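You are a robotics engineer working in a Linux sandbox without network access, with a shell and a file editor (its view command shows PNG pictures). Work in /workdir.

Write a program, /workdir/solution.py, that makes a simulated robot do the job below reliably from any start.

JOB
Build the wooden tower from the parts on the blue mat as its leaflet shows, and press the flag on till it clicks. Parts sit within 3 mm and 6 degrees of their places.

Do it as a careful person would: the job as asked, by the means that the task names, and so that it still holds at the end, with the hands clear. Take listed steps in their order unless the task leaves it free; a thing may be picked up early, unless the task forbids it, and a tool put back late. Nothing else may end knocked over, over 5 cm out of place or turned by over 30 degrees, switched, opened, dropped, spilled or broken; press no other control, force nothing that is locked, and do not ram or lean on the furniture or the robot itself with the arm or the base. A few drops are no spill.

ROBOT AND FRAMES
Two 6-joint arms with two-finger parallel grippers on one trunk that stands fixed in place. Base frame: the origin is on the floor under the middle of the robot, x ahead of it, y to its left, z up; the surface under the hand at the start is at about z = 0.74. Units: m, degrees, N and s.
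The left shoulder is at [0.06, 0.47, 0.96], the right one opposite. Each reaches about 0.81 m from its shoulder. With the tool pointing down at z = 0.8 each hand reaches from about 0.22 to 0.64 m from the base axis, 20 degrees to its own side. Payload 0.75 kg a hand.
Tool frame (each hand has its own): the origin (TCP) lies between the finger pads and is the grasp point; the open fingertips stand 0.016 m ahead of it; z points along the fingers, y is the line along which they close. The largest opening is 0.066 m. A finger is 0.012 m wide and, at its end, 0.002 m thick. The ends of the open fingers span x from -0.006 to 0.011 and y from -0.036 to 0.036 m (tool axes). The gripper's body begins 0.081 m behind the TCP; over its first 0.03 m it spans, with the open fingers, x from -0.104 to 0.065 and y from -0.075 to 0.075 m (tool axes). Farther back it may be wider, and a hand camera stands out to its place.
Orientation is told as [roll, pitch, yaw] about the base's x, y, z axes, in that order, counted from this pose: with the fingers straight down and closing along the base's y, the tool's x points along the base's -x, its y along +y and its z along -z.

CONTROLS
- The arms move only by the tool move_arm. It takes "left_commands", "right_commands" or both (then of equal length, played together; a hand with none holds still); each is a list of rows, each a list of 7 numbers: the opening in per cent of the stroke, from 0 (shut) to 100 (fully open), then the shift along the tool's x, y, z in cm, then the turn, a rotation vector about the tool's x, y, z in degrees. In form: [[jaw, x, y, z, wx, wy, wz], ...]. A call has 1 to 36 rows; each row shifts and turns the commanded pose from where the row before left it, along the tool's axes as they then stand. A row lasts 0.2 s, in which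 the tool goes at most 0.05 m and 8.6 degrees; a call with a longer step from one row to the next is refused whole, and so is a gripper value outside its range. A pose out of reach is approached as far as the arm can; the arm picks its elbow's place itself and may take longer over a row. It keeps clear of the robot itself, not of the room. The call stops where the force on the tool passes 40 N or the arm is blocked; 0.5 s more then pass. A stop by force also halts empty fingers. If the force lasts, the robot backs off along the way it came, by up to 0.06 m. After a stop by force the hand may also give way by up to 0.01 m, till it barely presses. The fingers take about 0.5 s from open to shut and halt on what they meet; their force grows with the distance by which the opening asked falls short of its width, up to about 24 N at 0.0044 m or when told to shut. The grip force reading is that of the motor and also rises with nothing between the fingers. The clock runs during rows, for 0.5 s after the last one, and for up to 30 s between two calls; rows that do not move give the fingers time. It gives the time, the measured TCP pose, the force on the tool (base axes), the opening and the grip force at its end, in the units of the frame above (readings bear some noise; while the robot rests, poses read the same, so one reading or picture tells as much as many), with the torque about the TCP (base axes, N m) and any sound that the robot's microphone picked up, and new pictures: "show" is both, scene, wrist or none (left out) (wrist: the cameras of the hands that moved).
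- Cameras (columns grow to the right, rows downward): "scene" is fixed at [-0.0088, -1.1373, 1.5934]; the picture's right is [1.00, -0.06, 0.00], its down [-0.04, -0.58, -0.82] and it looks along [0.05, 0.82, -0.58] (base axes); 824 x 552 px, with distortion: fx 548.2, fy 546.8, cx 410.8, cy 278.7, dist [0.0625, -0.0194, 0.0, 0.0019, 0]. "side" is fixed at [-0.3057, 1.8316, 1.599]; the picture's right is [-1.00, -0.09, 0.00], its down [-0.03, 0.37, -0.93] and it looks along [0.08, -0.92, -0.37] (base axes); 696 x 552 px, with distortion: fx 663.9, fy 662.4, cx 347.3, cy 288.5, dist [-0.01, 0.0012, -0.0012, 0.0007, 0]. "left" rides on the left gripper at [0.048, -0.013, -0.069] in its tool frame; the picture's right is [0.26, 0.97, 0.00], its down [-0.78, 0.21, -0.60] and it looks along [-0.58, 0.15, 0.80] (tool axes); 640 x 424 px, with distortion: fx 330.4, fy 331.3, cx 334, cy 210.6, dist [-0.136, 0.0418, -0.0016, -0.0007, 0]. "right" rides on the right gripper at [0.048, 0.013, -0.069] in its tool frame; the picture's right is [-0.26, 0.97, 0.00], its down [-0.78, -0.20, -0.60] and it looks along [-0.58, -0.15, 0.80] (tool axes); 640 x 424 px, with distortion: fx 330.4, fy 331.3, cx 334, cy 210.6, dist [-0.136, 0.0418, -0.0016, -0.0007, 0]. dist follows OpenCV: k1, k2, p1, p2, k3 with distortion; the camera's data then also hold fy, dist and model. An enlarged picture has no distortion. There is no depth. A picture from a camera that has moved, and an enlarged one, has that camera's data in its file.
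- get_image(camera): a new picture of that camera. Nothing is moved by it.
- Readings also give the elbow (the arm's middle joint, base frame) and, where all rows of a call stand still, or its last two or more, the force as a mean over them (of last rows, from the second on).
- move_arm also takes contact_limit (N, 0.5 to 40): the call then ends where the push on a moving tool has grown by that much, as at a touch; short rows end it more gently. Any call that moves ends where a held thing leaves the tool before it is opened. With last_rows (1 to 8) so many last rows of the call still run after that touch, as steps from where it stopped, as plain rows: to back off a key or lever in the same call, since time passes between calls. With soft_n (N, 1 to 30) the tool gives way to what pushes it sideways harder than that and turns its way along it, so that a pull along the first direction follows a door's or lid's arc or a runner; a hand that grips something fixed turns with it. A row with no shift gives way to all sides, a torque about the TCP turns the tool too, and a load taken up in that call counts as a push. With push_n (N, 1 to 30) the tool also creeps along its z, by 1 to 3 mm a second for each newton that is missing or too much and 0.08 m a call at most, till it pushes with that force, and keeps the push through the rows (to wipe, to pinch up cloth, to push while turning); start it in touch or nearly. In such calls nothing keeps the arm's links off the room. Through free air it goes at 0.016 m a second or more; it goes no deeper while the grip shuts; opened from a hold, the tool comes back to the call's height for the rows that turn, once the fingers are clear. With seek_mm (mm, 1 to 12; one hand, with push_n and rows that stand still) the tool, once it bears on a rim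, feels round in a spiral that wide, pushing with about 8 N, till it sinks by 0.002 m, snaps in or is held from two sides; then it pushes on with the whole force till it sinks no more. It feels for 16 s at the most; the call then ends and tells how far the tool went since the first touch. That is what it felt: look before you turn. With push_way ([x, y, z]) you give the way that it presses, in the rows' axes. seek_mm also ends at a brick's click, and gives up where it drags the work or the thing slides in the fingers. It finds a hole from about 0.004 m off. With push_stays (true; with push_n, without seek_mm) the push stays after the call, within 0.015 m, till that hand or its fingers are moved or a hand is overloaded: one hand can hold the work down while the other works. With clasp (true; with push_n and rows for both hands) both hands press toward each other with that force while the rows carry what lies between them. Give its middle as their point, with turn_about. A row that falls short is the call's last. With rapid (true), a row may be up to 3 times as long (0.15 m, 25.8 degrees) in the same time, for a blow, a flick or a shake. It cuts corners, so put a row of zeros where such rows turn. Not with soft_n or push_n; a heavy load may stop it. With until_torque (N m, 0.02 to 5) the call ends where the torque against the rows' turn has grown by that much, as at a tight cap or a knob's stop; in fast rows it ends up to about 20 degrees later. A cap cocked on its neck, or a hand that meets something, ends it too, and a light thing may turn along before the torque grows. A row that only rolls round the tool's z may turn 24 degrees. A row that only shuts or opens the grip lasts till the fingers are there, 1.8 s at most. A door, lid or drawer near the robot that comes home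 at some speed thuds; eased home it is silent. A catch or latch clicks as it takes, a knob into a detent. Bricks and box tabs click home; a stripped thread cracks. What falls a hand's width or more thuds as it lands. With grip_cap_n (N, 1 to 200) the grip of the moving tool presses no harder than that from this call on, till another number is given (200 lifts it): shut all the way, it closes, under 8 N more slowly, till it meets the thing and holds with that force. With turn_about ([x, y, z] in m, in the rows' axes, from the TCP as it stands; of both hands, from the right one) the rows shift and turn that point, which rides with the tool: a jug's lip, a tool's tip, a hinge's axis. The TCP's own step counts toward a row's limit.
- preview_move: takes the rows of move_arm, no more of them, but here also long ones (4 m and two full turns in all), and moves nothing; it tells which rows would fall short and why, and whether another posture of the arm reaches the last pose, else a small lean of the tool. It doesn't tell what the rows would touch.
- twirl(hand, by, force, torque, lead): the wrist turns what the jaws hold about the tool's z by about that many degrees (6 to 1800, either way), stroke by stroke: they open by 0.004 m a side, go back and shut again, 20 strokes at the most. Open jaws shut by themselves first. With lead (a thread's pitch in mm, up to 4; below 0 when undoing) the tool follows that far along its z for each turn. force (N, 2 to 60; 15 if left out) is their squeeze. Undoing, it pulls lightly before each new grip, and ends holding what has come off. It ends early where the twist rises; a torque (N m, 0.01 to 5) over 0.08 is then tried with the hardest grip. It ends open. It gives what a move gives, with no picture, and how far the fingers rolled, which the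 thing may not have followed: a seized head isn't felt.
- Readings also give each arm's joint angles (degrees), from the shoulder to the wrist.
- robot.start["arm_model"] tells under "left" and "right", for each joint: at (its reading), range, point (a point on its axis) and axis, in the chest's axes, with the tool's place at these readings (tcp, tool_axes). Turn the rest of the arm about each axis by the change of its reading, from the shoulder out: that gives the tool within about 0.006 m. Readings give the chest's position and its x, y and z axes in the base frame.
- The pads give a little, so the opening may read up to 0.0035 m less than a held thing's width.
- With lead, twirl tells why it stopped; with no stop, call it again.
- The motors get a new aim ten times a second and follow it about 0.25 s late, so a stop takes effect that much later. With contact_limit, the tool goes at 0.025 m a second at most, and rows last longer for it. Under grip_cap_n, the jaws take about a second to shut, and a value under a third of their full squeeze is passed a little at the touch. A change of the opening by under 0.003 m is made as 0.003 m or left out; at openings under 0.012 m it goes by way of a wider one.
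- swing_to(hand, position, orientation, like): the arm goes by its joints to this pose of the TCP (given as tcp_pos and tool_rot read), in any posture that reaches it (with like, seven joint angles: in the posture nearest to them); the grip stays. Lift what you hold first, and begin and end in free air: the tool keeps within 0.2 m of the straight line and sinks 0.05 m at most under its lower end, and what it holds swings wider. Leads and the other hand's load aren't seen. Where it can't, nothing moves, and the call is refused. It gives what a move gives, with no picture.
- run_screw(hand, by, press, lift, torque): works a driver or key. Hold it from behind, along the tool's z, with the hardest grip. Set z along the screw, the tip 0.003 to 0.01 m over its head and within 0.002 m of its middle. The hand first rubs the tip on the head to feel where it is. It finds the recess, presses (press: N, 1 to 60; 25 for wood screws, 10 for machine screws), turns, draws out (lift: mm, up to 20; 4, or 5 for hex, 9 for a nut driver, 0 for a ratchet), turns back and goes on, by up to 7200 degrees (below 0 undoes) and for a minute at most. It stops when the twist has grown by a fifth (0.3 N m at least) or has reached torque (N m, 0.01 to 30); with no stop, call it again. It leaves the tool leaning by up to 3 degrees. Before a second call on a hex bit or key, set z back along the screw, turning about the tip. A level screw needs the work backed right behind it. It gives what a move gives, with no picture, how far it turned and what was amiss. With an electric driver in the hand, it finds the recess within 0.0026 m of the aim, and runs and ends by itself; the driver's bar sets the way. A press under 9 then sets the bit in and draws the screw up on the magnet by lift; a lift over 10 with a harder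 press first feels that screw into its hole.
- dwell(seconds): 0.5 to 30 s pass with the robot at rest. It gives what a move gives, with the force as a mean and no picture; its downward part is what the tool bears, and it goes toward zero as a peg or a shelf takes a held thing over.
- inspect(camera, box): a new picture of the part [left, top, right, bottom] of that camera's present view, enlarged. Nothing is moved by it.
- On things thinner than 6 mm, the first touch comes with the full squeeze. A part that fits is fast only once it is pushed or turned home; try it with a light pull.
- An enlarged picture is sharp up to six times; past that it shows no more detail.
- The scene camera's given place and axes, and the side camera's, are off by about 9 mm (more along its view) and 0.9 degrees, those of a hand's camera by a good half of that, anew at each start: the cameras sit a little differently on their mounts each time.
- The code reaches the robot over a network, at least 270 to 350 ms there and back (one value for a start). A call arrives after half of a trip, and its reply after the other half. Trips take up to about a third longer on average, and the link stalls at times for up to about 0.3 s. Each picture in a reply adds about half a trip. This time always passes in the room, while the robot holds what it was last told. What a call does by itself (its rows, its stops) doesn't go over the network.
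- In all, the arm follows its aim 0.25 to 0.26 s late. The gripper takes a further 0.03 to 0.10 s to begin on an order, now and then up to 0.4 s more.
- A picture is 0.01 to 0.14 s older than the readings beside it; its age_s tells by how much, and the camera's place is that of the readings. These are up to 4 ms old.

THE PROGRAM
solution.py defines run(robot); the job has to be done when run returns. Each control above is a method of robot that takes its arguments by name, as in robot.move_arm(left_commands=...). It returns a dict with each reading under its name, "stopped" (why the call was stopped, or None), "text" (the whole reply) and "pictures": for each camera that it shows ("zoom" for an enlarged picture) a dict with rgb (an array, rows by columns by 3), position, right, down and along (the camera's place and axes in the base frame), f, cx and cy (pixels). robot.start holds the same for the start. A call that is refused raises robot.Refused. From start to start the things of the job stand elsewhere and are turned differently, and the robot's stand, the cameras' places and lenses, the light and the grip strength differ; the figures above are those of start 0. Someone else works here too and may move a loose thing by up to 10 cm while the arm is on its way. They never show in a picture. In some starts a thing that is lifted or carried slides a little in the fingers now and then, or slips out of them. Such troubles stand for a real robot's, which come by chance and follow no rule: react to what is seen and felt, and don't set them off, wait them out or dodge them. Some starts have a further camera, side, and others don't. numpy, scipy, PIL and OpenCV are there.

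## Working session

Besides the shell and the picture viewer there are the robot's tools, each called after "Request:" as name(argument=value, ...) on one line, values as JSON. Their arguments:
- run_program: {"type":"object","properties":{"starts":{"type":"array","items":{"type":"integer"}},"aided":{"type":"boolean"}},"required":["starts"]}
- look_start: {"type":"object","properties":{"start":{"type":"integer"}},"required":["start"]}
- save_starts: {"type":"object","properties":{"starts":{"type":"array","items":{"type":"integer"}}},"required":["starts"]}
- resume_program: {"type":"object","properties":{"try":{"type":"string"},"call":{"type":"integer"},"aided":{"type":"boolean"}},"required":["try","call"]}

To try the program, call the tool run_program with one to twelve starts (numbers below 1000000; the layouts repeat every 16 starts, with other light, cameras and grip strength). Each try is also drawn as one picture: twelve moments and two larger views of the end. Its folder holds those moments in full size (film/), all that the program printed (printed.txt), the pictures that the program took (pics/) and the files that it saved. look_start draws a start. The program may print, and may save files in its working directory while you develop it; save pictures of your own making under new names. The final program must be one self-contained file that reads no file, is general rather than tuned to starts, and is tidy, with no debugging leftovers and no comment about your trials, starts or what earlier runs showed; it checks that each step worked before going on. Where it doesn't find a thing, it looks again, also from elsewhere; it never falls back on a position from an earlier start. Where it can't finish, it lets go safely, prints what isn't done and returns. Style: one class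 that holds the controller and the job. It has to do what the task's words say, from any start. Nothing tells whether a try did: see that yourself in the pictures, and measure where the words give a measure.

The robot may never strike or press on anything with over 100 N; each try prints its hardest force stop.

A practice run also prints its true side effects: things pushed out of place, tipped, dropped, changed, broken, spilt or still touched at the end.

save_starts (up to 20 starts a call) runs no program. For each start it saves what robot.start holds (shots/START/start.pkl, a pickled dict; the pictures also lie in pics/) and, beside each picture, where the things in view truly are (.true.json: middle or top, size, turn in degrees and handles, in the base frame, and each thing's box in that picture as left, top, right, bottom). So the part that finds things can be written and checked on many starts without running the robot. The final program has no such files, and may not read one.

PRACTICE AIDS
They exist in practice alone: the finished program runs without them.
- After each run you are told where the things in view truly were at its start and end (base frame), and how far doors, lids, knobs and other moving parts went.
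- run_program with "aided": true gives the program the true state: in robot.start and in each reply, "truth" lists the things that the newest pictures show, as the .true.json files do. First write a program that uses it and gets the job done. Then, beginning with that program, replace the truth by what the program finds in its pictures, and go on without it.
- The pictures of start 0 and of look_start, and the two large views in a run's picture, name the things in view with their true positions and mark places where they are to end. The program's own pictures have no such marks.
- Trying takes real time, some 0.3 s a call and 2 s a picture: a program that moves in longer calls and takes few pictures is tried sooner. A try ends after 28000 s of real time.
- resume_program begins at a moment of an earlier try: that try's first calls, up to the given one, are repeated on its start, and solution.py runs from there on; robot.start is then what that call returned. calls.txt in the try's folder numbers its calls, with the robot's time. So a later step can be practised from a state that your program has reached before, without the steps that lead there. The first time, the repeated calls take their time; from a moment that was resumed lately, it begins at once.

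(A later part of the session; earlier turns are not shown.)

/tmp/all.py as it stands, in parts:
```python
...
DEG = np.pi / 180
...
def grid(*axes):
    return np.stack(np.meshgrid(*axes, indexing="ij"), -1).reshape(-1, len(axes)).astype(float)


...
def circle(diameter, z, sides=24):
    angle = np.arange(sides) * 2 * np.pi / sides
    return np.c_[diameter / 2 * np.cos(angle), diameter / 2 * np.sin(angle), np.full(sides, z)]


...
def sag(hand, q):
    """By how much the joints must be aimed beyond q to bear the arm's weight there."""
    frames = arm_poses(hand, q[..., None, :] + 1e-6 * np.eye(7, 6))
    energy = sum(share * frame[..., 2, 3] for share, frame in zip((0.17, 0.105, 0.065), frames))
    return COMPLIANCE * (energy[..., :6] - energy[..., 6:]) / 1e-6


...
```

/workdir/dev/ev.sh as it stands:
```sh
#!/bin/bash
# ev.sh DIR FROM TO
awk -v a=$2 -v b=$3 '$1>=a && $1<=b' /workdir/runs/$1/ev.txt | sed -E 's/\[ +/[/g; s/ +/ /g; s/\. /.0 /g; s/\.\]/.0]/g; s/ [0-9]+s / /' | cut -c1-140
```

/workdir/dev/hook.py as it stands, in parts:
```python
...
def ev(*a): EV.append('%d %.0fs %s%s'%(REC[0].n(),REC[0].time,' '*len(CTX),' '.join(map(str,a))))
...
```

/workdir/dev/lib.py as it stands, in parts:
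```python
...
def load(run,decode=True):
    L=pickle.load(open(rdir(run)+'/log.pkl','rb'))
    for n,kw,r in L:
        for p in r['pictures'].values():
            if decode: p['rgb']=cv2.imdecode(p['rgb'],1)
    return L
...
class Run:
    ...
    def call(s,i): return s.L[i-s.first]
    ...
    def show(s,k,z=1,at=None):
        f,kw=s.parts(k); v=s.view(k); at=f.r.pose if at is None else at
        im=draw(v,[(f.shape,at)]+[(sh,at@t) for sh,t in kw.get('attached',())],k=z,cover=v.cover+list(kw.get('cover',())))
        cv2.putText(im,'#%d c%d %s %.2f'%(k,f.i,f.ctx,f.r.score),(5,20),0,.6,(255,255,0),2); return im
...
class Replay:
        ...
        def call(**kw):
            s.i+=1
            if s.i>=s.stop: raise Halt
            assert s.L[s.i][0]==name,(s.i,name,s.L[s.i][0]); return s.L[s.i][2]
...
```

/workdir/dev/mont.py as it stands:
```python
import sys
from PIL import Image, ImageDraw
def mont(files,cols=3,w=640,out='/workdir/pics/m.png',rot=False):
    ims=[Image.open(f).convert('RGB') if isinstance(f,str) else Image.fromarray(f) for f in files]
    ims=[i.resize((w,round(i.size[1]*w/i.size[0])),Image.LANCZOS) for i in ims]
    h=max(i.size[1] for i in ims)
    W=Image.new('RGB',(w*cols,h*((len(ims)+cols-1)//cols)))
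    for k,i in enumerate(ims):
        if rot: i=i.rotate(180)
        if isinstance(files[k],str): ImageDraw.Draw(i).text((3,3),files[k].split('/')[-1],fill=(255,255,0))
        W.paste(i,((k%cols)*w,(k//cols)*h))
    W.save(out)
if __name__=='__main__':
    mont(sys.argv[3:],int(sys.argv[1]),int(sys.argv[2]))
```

```bash
cd /workdir; dev/ev.sh 021_start30 566 573 | grep -v "mv miss" | cut -c1-110; dev/ev.sh 021_start24 272 284 | cut -c1-110;  dev/ev.sh 021_start24 322 328 | cut -c1-110; dev/ev.sh 021_start29 436 486 | grep -v "check_held" | cut -c1-110
```

```text
568 find_hole right
571 #249 find_hole search dome sc 0.50 seen 0.92 [-0.6 -6.8 -1.6 -0.4 1.6 -0.6]
571 #250 find_hole fit dome sc 0.24 seen 0.82 [-0.3 0.6 -0.5 -2.0 0.1 3.5]
571 #251 find_hole fit dome sc 0.35 seen 0.87 [-0.8 1.3 0.3 -4.3 -13.3 1.3]
571 #252 find_hole fit dome sc 0.48 seen 0.86 [-0.8 3.0 -1.4 3.4 -5.4 -1.3]
571 #253 find_hole fit dome sc 0.44 seen 0.86 [-0.3 2.2 0.4 -4.3 7.6 1.6]
571 #254 find_hole fit dome sc 0.32 seen 0.86 [-0.3 0.8 -0.7 -1.6 11.4 2.8]
571 #255 find_hole fit dome sc 0.25 seen 0.81 [-0.3 0.6 -0.5 -2.4 -0.7 3.5]
572 RAISE RuntimeError("the dome's hole does not show")
572 back_off
573 CHECKPOINT 26 built 18
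573 put_aside right
573 set_down right [340.0 -200.0 740.0] y60.0
272 mv miss [0.7 1.4 -0.4 0.2 -0.3 0.0 ] F [10.1, 11.2, -3.0] w 11.2
273 mv miss [-1.3 -0.7 -0.3 -0.1 0.3 0.0 ] F [7.7, 9.5, -3.4] w 11.2
274 mv miss [0.4 1.2 -0.3 0.4 -0.1 0.0 ] F [-10.4, -10.9, 1.9] w 11.2
275 mv miss [1.9 1.8 3.6 0.6 -0.5 0.1] F [4.3, 3.4, 6.1] w 11.2
276 mv miss [-0.0 2.4 3.0 0.4 -0.1 0.2] F [1.3, 4.1, 6.4] w 11.2
277 mv miss [1.1 3.3 2.8 0.5 -0.2 0.3] F [-1.5, 0.0, 5.7] w 11.2
278 mv miss [0.8 3.0 1.1 0.6 -0.4 0.2] F [0.6, 2.8, 4.3] w 11.2
279 mv miss [1.1 2.6 2.2 0.5 -0.3 0.2] F [-1.3, -0.6, 6.3] w 11.2
279 -> True
280 #123 check_held search arch sc 0.68 seen 0.69 [0.1 -0.1 -0.2 1.1 -0.3 0.0 ]
280 #124 check_held search arch sc 0.72 seen 0.69 [1.2 -0.1 -1.3 1.1 -3.6 0.4]
280 release right
282 mv miss [1.0 1.5 -1.3 -0.1 0.2 -0.1] F [0.3, 0.1, -5.0] w 22.2
283 #125 check search arch sc 0.79 seen 0.67 [0.0 0.1 0.7 1.5 0.6 0.3]
283 RAISE RuntimeError('the arch has not stayed in its seat')
283 back_off
284 CHECKPOINT 13 built 5
284 pick right arch at [280.0 -187.0] tilt 1 effort 1.6
322 mv miss [0.5 3.0 4.2 0.5 -0.3 0.3] F [-10.4, -14.7, 2.8] w 11.2
323 mv miss [0.5 1.2 4.8 0.2 -0.2 -0.2] F [4.0, 6.5, 10.6] w 11.2
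323 -> True
324 #139 check_held search arch sc 0.67 seen 0.63 [1.1 0.1 0.3 -0.8 0.0 -0.3]
324 #140 check_held search arch sc 0.66 seen 0.64 [2.5 0.3 -1.9 -0.3 1.5 0.4]
324 release right
326 mv miss [1.2 2.2 -1.5 0.1 0.0 -0.1] F [0.0, -0.5, -4.9] w 22.2
327 #141 check search arch sc 0.77 seen 0.74 [-0.1 0.7 1.6 0.4 0.9 -0.5]
327 RAISE RuntimeError('the arch has not stayed in its seat')
327 back_off
328 CHECKPOINT 14 built 5
328 pick left arch at [363.0 16.0] tilt 1 effort 1.6
436 seat right small leg 
436 sight right small leg [-27.0 27.0 75.0] y-90.0
439 #194 sight search base sc 0.77 seen 0.26 [-0.1 -1.6 -0.9 0.4 0.6 -0.3]
439 #195 sight search large deck sc 0.80 seen 0.25 [0.1 -0.0 0.2 -0.2 0.1 0.2]
439 -> [366.9 42.7 814.8] y-91.7
439 insert right [366.9 42.7 814.8] y-91.7 5
440 mv miss [-0.4 0.4 5.0 0.4 -0.4 0.1] F [11.4, 16.1, -0.5] w 14.7
441 mv miss [-0.8 2.2 2.7 0.4 0.0 0.3] F [1.1, 1.5, 3.5] w 14.7
442 mv miss [0.3 -0.7 -1.6 -0.3 -0.1 0.1] F [1.6, 3.1, 1.7] w 14.7
443 mv miss [-0.6 0.4 2.9 0.1 0.1 -0.1] F [6.7, 7.3, -2.6] w 14.7
444 mv miss [0.7 -1.1 0.2 -0.4 -0.2 0.0 ] F [-3.3, -2.9, 2.6] w 14.7
445 mv miss [0.4 0.6 0.8 0.1 -0.0 -0.1] F [6.9, 8.2, 0.4] w 14.7
446 mv miss [0.3 1.0 3.2 0.4 -0.1 -0.4] F [2.5, 3.1, 5.0] w 14.7
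447 mv miss [0.8 1.4 4.0 0.2 -0.3 0.0 ] F [-10.8, -12.2, -0.2] w 14.7
448 mv miss [1.5 1.6 3.7 0.3 -0.3 -0.3] F [-9.7, -11.2, 0.4] w 14.7
449 mv miss [0.4 1.7 3.3 0.1 -0.3 -0.0 ] F [-8.8, -11.8, 0.4] w 14.7
449 -> False
450 sight right small leg [-27.0 27.0 75.0] y-90.0
452 #198 sight search base sc 0.77 seen 0.26 [0.2 0.4 -0.6 0.3 0.6 -0.1]
452 #199 sight search large deck sc 0.78 seen 0.29 [0.1 -0.1 0.0 -0.3 0.1 0.0 ]
452 -> [367.2 43.4 814.7] y-91.8
452 insert right [367.2 43.4 814.7] y-91.8 5
453 mv miss [0.7 -0.0 4.3 -0.1 -0.6 0.1] F [3.7, 5.9, -2.7] w 14.7
454 mv miss [0.2 1.4 1.5 0.1 -0.2 0.2] F [0.4, 0.6, 3.4] w 14.7
455 mv miss [-0.5 0.3 0.8 0.0 -0.1 0.2] F [1.2, 2.0, 3.3] w 14.7
456 mv miss [-0.1 0.6 3.0 0.2 -0.1 0.2] F [1.1, 2.1, 5.4] w 14.7
457 mv miss [1.6 1.4 4.8 0.0 -0.3 -0.0 ] F [-10.5, -13.0, -0.8] w 14.7
458 mv miss [1.8 1.0 3.4 0.0 -0.4 -0.4] F [-10.5, -13.9, -0.5] w 14.7
459 mv miss [-0.2 1.6 4.4 -0.1 -0.2 -0.0 ] F [-8.6, -12.1, 0.4] w 14.7
459 -> False
460 sight right small leg [-27.0 27.0 75.0] y-90.0
462 #202 sight search base sc 0.77 seen 0.26 [-0.0 -0.3 -0.7 0.0 0.6 -0.1]
462 #203 sight search large deck sc 0.78 seen 0.30 [0.2 0.0 0.1 -0.3 -0.0 -0.2]
462 -> [367.3 43.7 814.5] y-91.9
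462 insert right [367.3 43.7 814.5] y-91.9 5
463 mv miss [0.7 1.7 3.2 0.2 -0.6 0.1] F [-11.5, -13.2, -1.1] w 14.7
464 mv miss [-1.6 0.9 -2.0 0.0 -0.0 0.3] F [1.5, 3.1, 2.8] w 14.7
465 mv miss [-0.9 0.5 0.3 -0.1 -0.1 0.2] F [2.3, 1.5, 2.6] w 14.7
466 mv miss [-1.8 0.9 3.3 0.3 0.1 0.1] F [11.4, 16.1, -1.8] w 14.7
467 mv miss [1.1 2.1 4.0 0.4 -0.6 0.0 ] F [-8.0, -10.5, 1.1] w 14.7
468 mv miss [-2.5 0.3 0.5 -0.0 0.4 0.1] F [-0.6, 1.4, 3.5] w 14.7
469 mv miss [1.6 1.8 3.1 0.1 -0.5 0.1] F [-10.3, -13.4, -0.4] w 14.7
470 mv miss [-0.1 1.7 4.2 0.5 0.0 0.1] F [4.3, 6.9, 8.0] w 14.7
471 mv miss [-0.1 1.4 3.2 -0.0 -0.2 -0.1] F [-10.2, -13.6, -0.2] w 14.7
472 mv miss [0.0 -0.0 3.0 0.1 -0.1 -0.1] F [-10.0, -14.5, 1.4] w 14.7
473 mv miss [0.8 1.2 4.5 0.0 -0.3 -0.3] F [-10.9, -14.8, 0.8] w 14.7
473 -> False
474 sight right small leg [-27.0 27.0 75.0] y-90.0
476 #206 sight search base sc 0.76 seen 0.26 [0.4 0.1 -0.6 -0.1 0.5 -0.0 ]
476 #207 sight search large deck sc 0.78 seen 0.30 [0.3 0.1 -0.2 -0.2 -0.0 -0.3]
476 -> [367.6 44.2 814.3] y-91.9
476 insert right [367.6 44.2 814.3] y-91.9 5
477 mv miss [0.9 0.3 3.0 -0.1 -0.5 0.4] F [-10.1, -13.2, -1.2] w 14.7
478 mv miss [-0.1 0.4 0.3 0.2 -0.2 0.1] F [0.6, 1.4, 3.3] w 14.7
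479 mv miss [0.3 0.5 1.2 0.1 -0.2 0.0 ] F [0.4, 0.5, 3.2] w 14.7
480 mv miss [0.1 0.9 3.4 0.4 -0.2 0.1] F [4.7, 7.4, 7.9] w 14.7
481 mv miss [-0.1 2.9 4.8 0.3 -0.4 0.2] F [-9.8, -14.2, 2.4] w 14.7
482 mv miss [0.3 1.0 2.3 -0.0 -0.1 -0.1] F [-10.5, -14.1, 0.8] w 14.7
483 mv miss [0.6 1.6 3.9 0.1 -0.4 -0.4] F [-9.8, -13.7, 1.8] w 14.7
483 -> False
484 RAISE RuntimeError('the small leg does not go in')
484 back_off
485 CHECKPOINT 22 built 12
485 put_aside right
485 set_down right [342.4 -253.5 740.0 ] y80.0
```

```bash
cd /workdir; cat > /tmp/a.py <<'E'
exec(open('/workdir/dev/lib.py').read())
A=Run('21.30');B=Run('21.29');C=Run('21.24')
mont([A.show(249),A.show(252),B.show(193),B.show(195),B.show(205),B.show(207),C.show(124),C.show(125),C.show(141)],3,600)
for R,ii in ((C,(283,327)),(B,(452,))):
  for i in ii:
    print(i,[(t['name'][:11],t['centre'],t['yaw'],t['tilt']) for t in R.call(i)[2]['truth'] if abs(t['centre'][0]-.41)<.1 and abs(t['centre'][1])<.11 and (R is C or 'small' in t['name'] or 'deck' in t['name'])])
E
python3 /tmp/a.py; dev/ev.sh 021_start29 436 478 | grep "check_held"
```

```text
283 [('tower base', [0.42, 0.019, 0.747], -90.0, 0), ('large tower', [0.464, -0.025, 0.781], -90.0, 0), ('large tower', [0.464, 0.062, 0.781], -1.0, 0), ('large tower', [0.376, 0.063, 0.781], 90.0, 0), ('large tower', [0.376, -0.025, 0.781], 179.0, 0), ('tower arch', [0.42, 0.079, 0.769], 0.0, 0), ('tower arch', [0.419, -0.042, 0.769], -1.0, 0)]
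327 [('tower base', [0.421, 0.02, 0.747], -91.0, 0), ('large tower', [0.465, -0.025, 0.781], -91.0, 0), ('large tower', [0.465, 0.063, 0.781], -1.0, 0), ('large tower', [0.378, 0.064, 0.781], 89.0, 0), ('large tower', [0.376, -0.024, 0.781], 179.0, 0), ('tower arch', [0.361, 0.022, 0.773], -91.0, 7), ('tower arch', [0.421, 0.08, 0.769], 0.0, 0), ('tower arch', [0.42, -0.041, 0.769], -1.0, 0)]
452 [('large tower', [0.388, 0.019, 0.814], 89.0, 0), ('small tower', [0.412, -0.006, 0.841], -91.0, 0), ('small tower', [0.364, -0.005, 0.841], 179.0, 0), ('small tower', [0.413, 0.042, 0.841], -1.0, 0), ('small tower', [0.365, 0.045, 0.867], 88.0, 0)]
439 #192 check_held search small leg sc 0.83 seen 0.84 [-0.2 -0.1 -0.2 0.3 0.1 0.1]
439 #193 check_held search small leg sc 0.83 seen 0.84 [-0.2 -0.1 -0.2 0.3 0.1 0.1]
452 #196 check_held search small leg sc 0.83 seen 0.84 [0.0 -0.0 0.0 0.0 0.0 0.2]
452 #197 check_held search small leg sc 0.83 seen 0.84 [-0.0 -0.0 0.1 0.0 0.1 0.2]
462 #200 check_held search small leg sc 0.81 seen 0.84 [0.0 0.1 -0.1 -0.1 -0.0 -0.1]
462 #201 check_held search small leg sc 0.81 seen 0.84 [0.1 0.1 -0.1 -0.1 -0.0 -0.1]
476 #204 check_held search small leg sc 0.83 seen 0.84 [-0.1 0.0 0.2 -0.2 0.2 0.1]
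476 #205 check_held search small leg sc 0.83 seen 0.84 [-0.1 -0.0 0.4 -0.2 0.3 0.1]
```

View /workdir/pics/m.png

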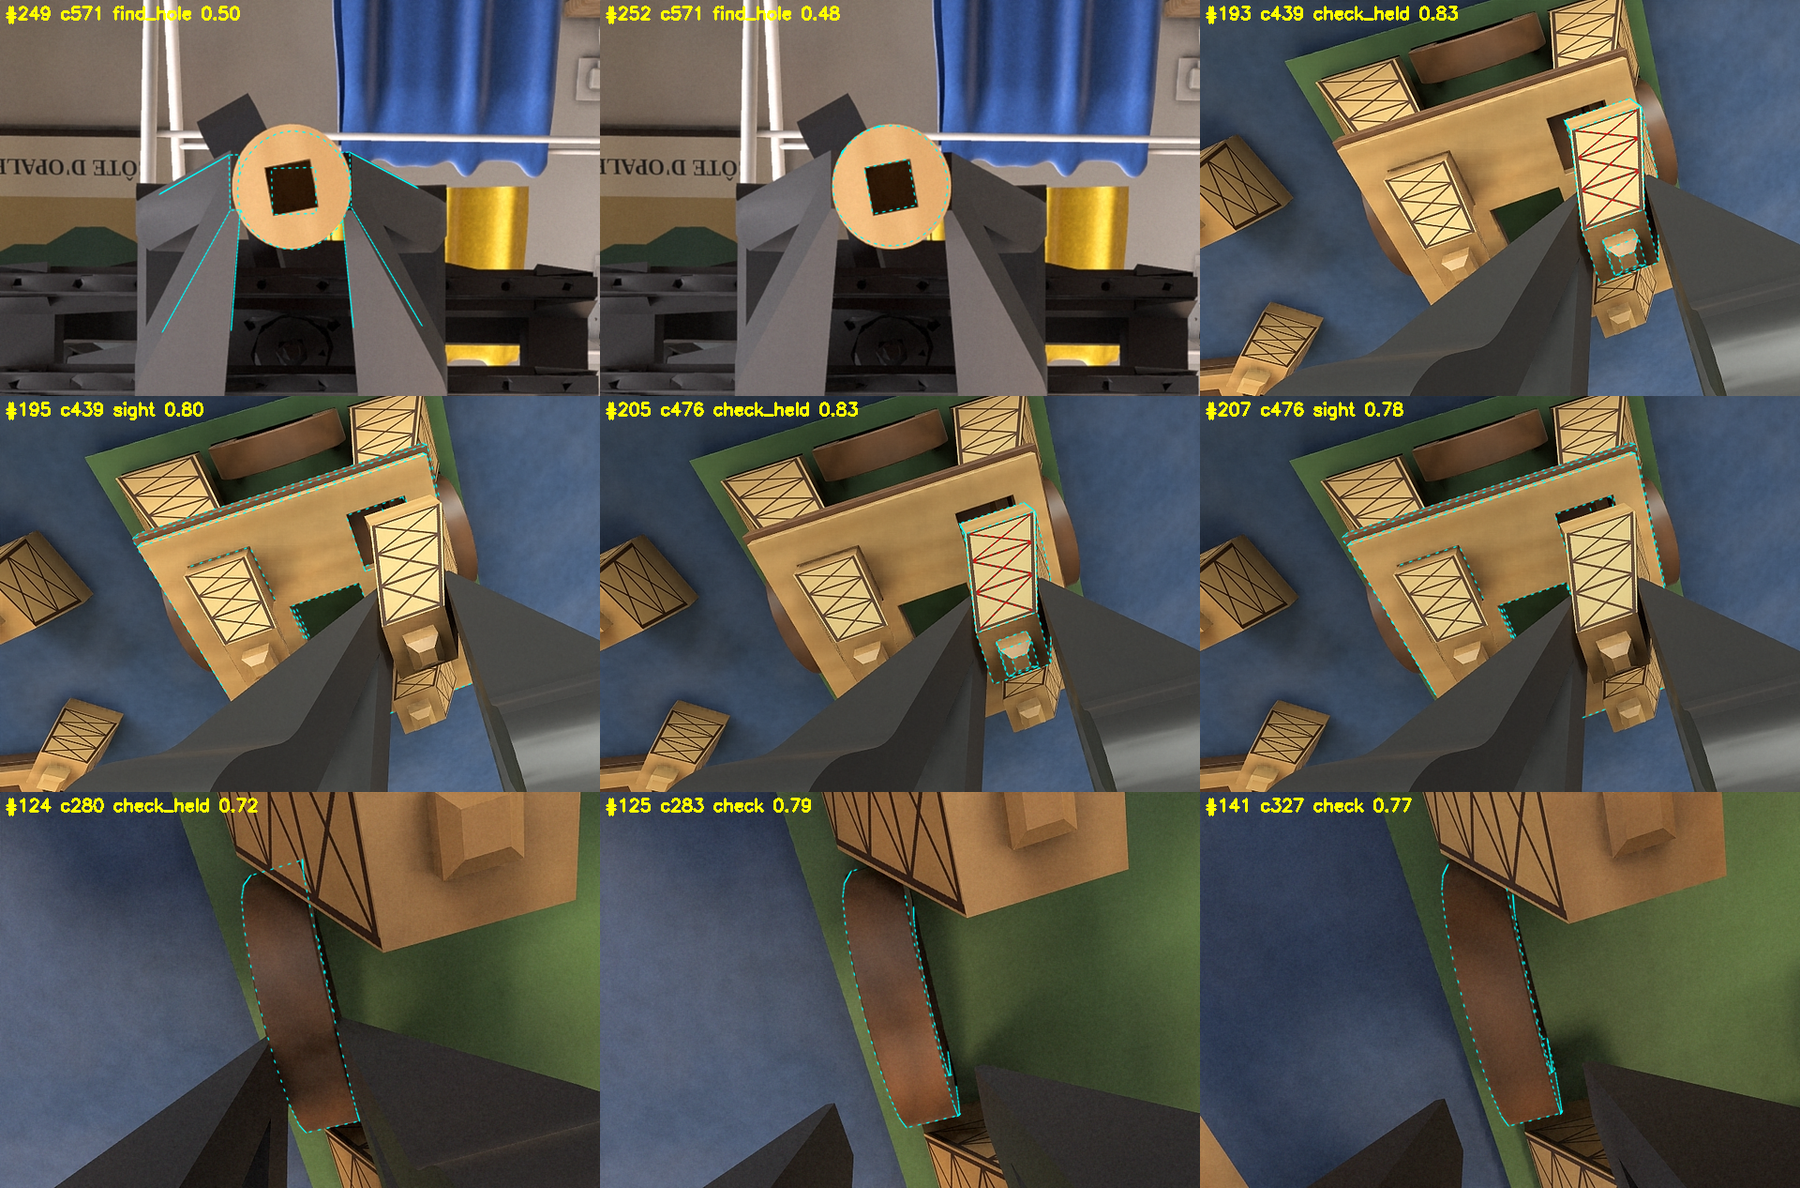

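```bash
cd /workdir; cat > dev/stats.py <<'E'
# stats.py RUNGLOB : per part kind: moves per insert, results
import glob,re,sys,collections
S=collections.defaultdict(list)
for f in sorted(glob.glob('/workdir/runs/%s*/ev.txt'%sys.argv[1])):
    st=f.split('start')[1].split('/')[0]; part=None; cur=None
    for l in open(f):
        w=l.split()
        if len(w)<3: continue
        if w[2]=='sight': part=' '.join(w[4:]).split(' [')[0]; hand=w[3][0]
        if w[2]=='insert': cur=[]
        elif cur is not None and w[2]=='mv': cur.append(l)
        elif cur is not None and w[2]=='->':
            S[part].append('%s%s:%d%s'%(st,hand,len(cur),'' if w[3]=='True' else 'X')); cur=None
        elif cur is not None and w[2]=='RAISE': cur=None
for k,v in S.items(): print(k,len(v),'fail',sum('X' in x for x in v),' '.join(x for x in v if 'X' in x or int(x.split(':')[1])>8))
E
python3 dev/stats.py 02
```

```text
large leg 41 fail 2 0l:9 2l:9 2l:9 2l:10 19l:10 20l:9 21l:9 21l:11X 21l:9 24l:9 29l:10 29l:9 30l:10 31l:11X
arch 49 fail 9 0l:5X 0l:6X 0l:10 0l:6X 2l:8X 2l:9 2l:6X 2l:9 24r:12 24r:9X 24r:8X 24l:12X 24r:10 27l:12 29l:10 30r:9 30l:10X
large deck 7 fail 0 29r:9 30r:9
small leg 36 fail 8 0l:6X 0l:8X 21r:9 24r:10 27l:9X 29l:9 29r:10X 29r:7X 29r:11X 29r:7X 29r:7X 29r:9 30l:9
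small deck 7 fail 0 21r:9 29r:9 30r:10
wide shaft 9 fail 1 2r:10X
middle shaft 9 fail 2 2r:9 29r:11X 29r:11X 30r:10
narrow shaft 7 fail 0 27r:9
cabin 24 fail 9 2l:6X 2l:9 2l:5X 2l:9X 2l:5X 2l:7X 2l:9 2l:6X 2l:10 2l:7X 29r:10X 29r:10X 29r:10
dome 8 fail 0 0r:9 24r:9 27r:9 27r:9 27r:9 27r:9 29l:9
flag 4 fail 0 29r:10
```

```bash
cd /workdir; cat > dev/fr.py <<'E'
exec(open('/workdir/dev/lib.py').read())
import re
D=[]
for d in sorted(glob.glob('/workdir/runs/02[01]_start*')):
    R=Run(d); ctx={}
    evl=open(d+'/ev.txt').read().split('\n'); free=set()
    prev={}
    for h,q0,path,aim,q,n in R.moves:
        P=np.r_[[q0],path]; r=R.call(n)[2]
        D.append(dict(run=d.split('start')[1],h=h,q0=q0,tgt=path[-1],aim=aim,q=q,n=n,last=P[-1]-P[-2],tot=P[-1]-P[0],rows=len(path),paim=prev.get(h,aim),F=r[h+'_wrist_force'],w=r[h+'_width'])); prev[h]=aim
pickle.dump(D,open('/tmp/moves.pkl','wb')); print(len(D))
E
python3 dev/fr.py; cat > /tmp/a.py <<'E'
exec(open('/workdir/dev/lib.py').read())
import matplotlib; matplotlib.use('Agg'); import matplotlib.pyplot as plt
D=pickle.load(open('/tmp/moves.pkl','rb'))
fig,ax=plt.subplots(3,4,figsize=(20,12))
for row,(run,h) in enumerate((('29','right'),('21','left'),('31','left'))):
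    S=[d for d in D if d['run']==run and d['h']==h]
    for k,j in enumerate((1,2)):
        w=np.array([sag(h,d['q'])[j] for d in S])/DEG; y=np.array([d['aim'][j]-d['q'][j] for d in S])/DEG; mv=np.array([d['q'][j]-d['q0'][j] for d in S])/DEG; last=np.array([d['last'][j] for d in S])/DEG
        big=np.array([d['rows']>8 for d in S])
        ax[row,2*k].scatter(w,y,c=np.where(last>0,'r','b'),s=np.where(big,30,6)); ax[row,2*k].set_title('%s %s j%d vs sag'%(run,h,j)); ax[row,2*k].grid()
        ax[row,2*k+1].scatter(np.array([d['aim'][j]-d['q0'][j] for d in S])/DEG-w,y-w,c=np.where(last>0,'r','b'),s=6); ax[row,2*k+1].set_xlim(-5,5); ax[row,2*k+1].grid()
plt.tight_layout(); plt.savefig('/workdir/pics/m.png',dpi=85)
E
python3 /tmp/a.py
```

```text
3761Traceback (most recent call last):
  File "/tmp/a.py", line 2, in <module>
    import matplotlib; matplotlib.use('Agg'); import matplotlib.pyplot as plt
    ^^^^^^^^^^^^^^^^^
ModuleNotFoundError: No module named 'matplotlib'
```

View /workdir/pics/m.png

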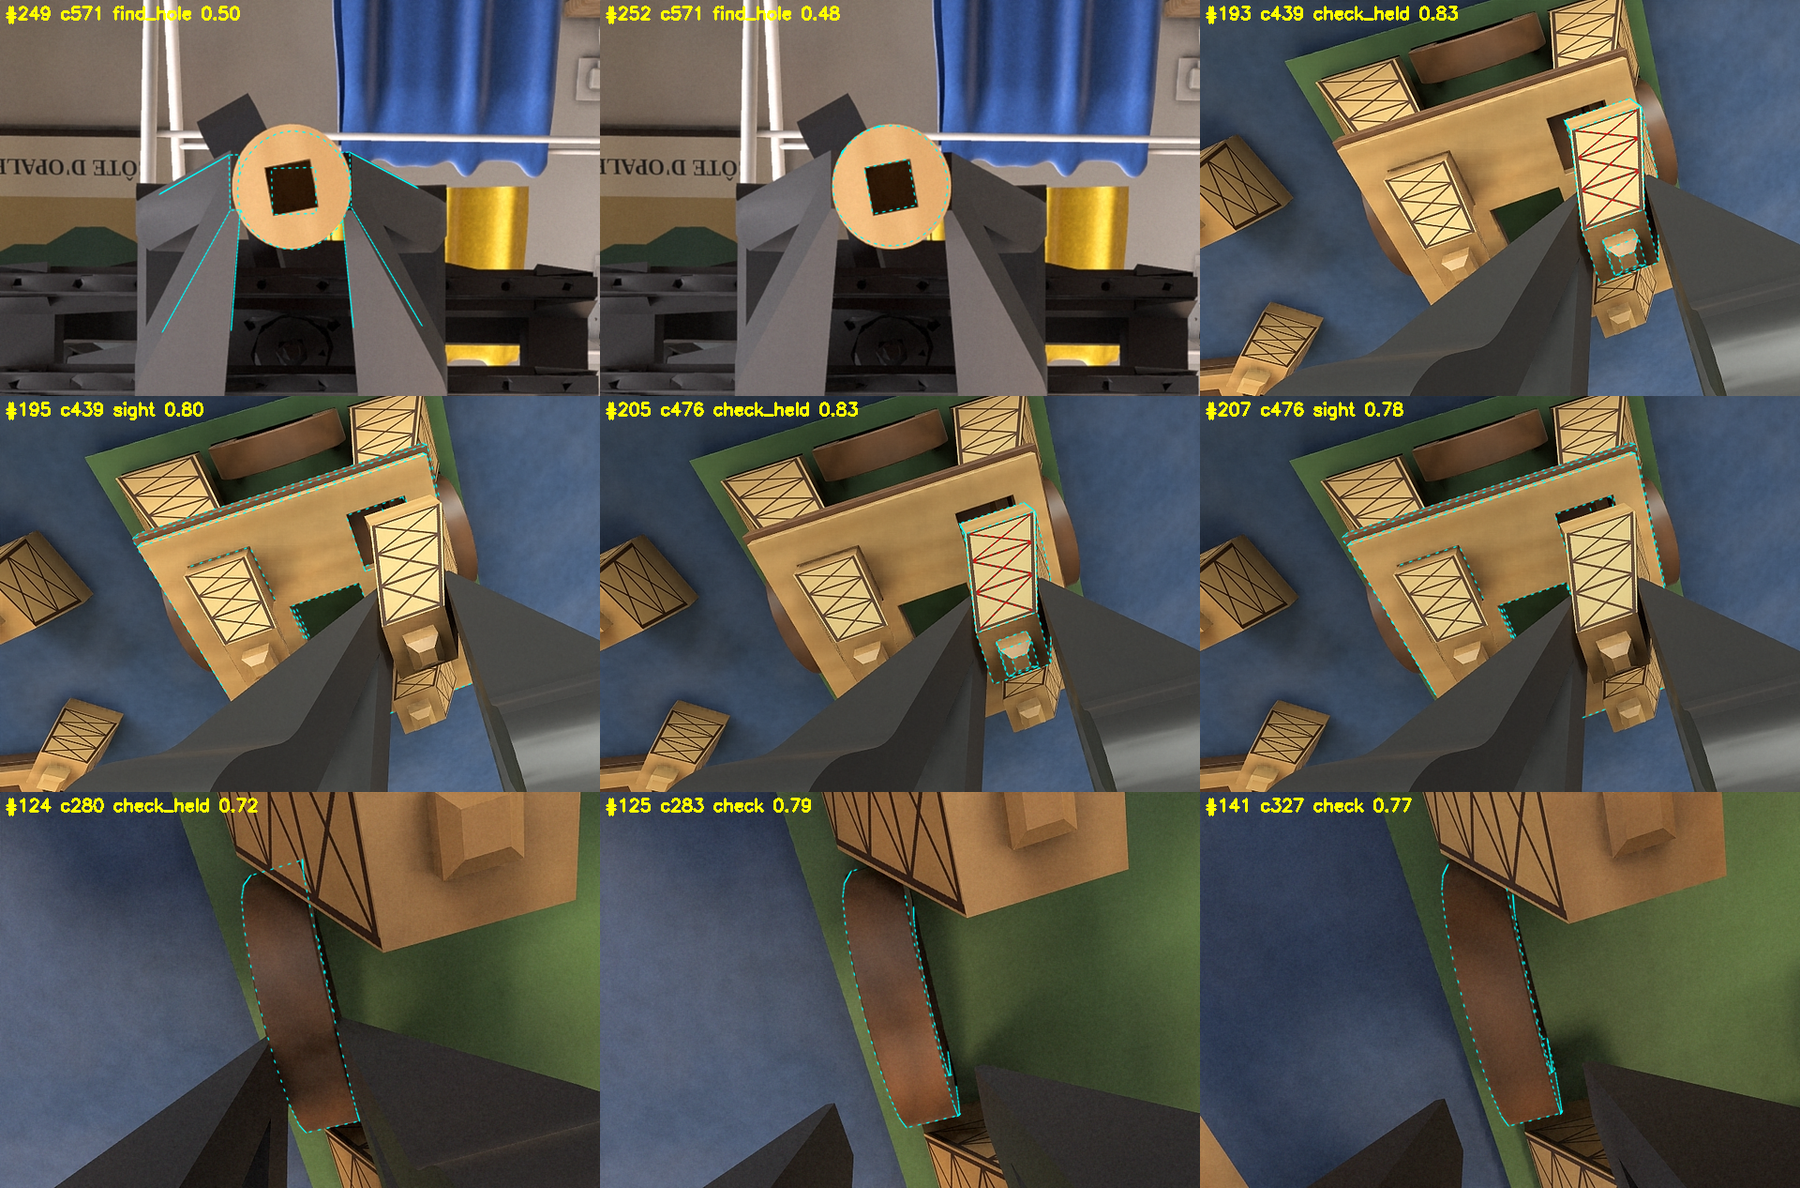

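```bash
cd /workdir; cat >> dev/lib.py <<'E'
def scatter(x,y,c=None,xl=None,yl=None,title='',W=440,H=330,size=None):
    x,y=np.asarray(x,float),np.asarray(y,float); xl=xl or (x.min(),x.max()); yl=yl or (y.min(),y.max()); im=np.full((H,W,3),255,'u1')
    f=lambda a,b:(int((a-xl[0])/(xl[1]-xl[0])*(W-1)),int((yl[1]-b)/(yl[1]-yl[0])*(H-1)))
    def ticks(l):
        s=10**np.floor(np.log10((l[1]-l[0])/3)); s*=[1,2,5][int(((l[1]-l[0])/s>8))+int((l[1]-l[0])/s>16)]; return np.arange(np.ceil(l[0]/s),l[1]/s)*s
    for t in ticks(xl): cv2.line(im,f(t,yl[0]),f(t,yl[1]),(215,)*3); cv2.putText(im,'%g'%round(t,3),(f(t,0)[0],H-4),0,.35,(0,0,0))
    for t in ticks(yl): cv2.line(im,f(xl[0],t),f(xl[1],t),(215,)*3); cv2.putText(im,'%g'%round(t,3),(2,f(0,t)[1]),0,.35,(0,0,0))
    for k,(a,b) in enumerate(zip(x,y)): cv2.circle(im,f(a,b),2 if size is None else int(size[k]),[(0,0,220),(220,0,0),(0,150,0),(0,0,0)][int(c[k]) if c is not None else 0],-1)
    cv2.putText(im,title,(40,14),0,.45,(0,0,0)); return im
E
cat > /tmp/a.py <<'E'
exec(open('/workdir/dev/lib.py').read())
D=pickle.load(open('/tmp/moves.pkl','rb')); ims=[]
for row,(run,h) in enumerate((('29','right'),('21','left'),('31','left'))):
    S=[d for d in D if d['run']==run and d['h']==h]
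    for k,j in enumerate((1,2)):
        w=np.array([sag(h,d['q'])[j] for d in S])/DEG; y=np.array([d['aim'][j]-d['q'][j] for d in S])/DEG; last=np.array([d['last'][j] for d in S])/DEG
        big=np.array([d['rows']>8 for d in S])
        ims.append(scatter(w,y-w,last>0,None,(-1.3,1.3),'%s %s j%d resid vs sag'%(run,h,j),size=1+2*big))
        ims.append(scatter(np.array([d['aim'][j]-d['q0'][j] for d in S])/DEG-w,y-w,last>0,(-5,5),(-1.3,1.3),'vs drive',size=1+2*big))
mont(ims,4,440)
E
python3 /tmp/a.py
```

```text
(no output)
```

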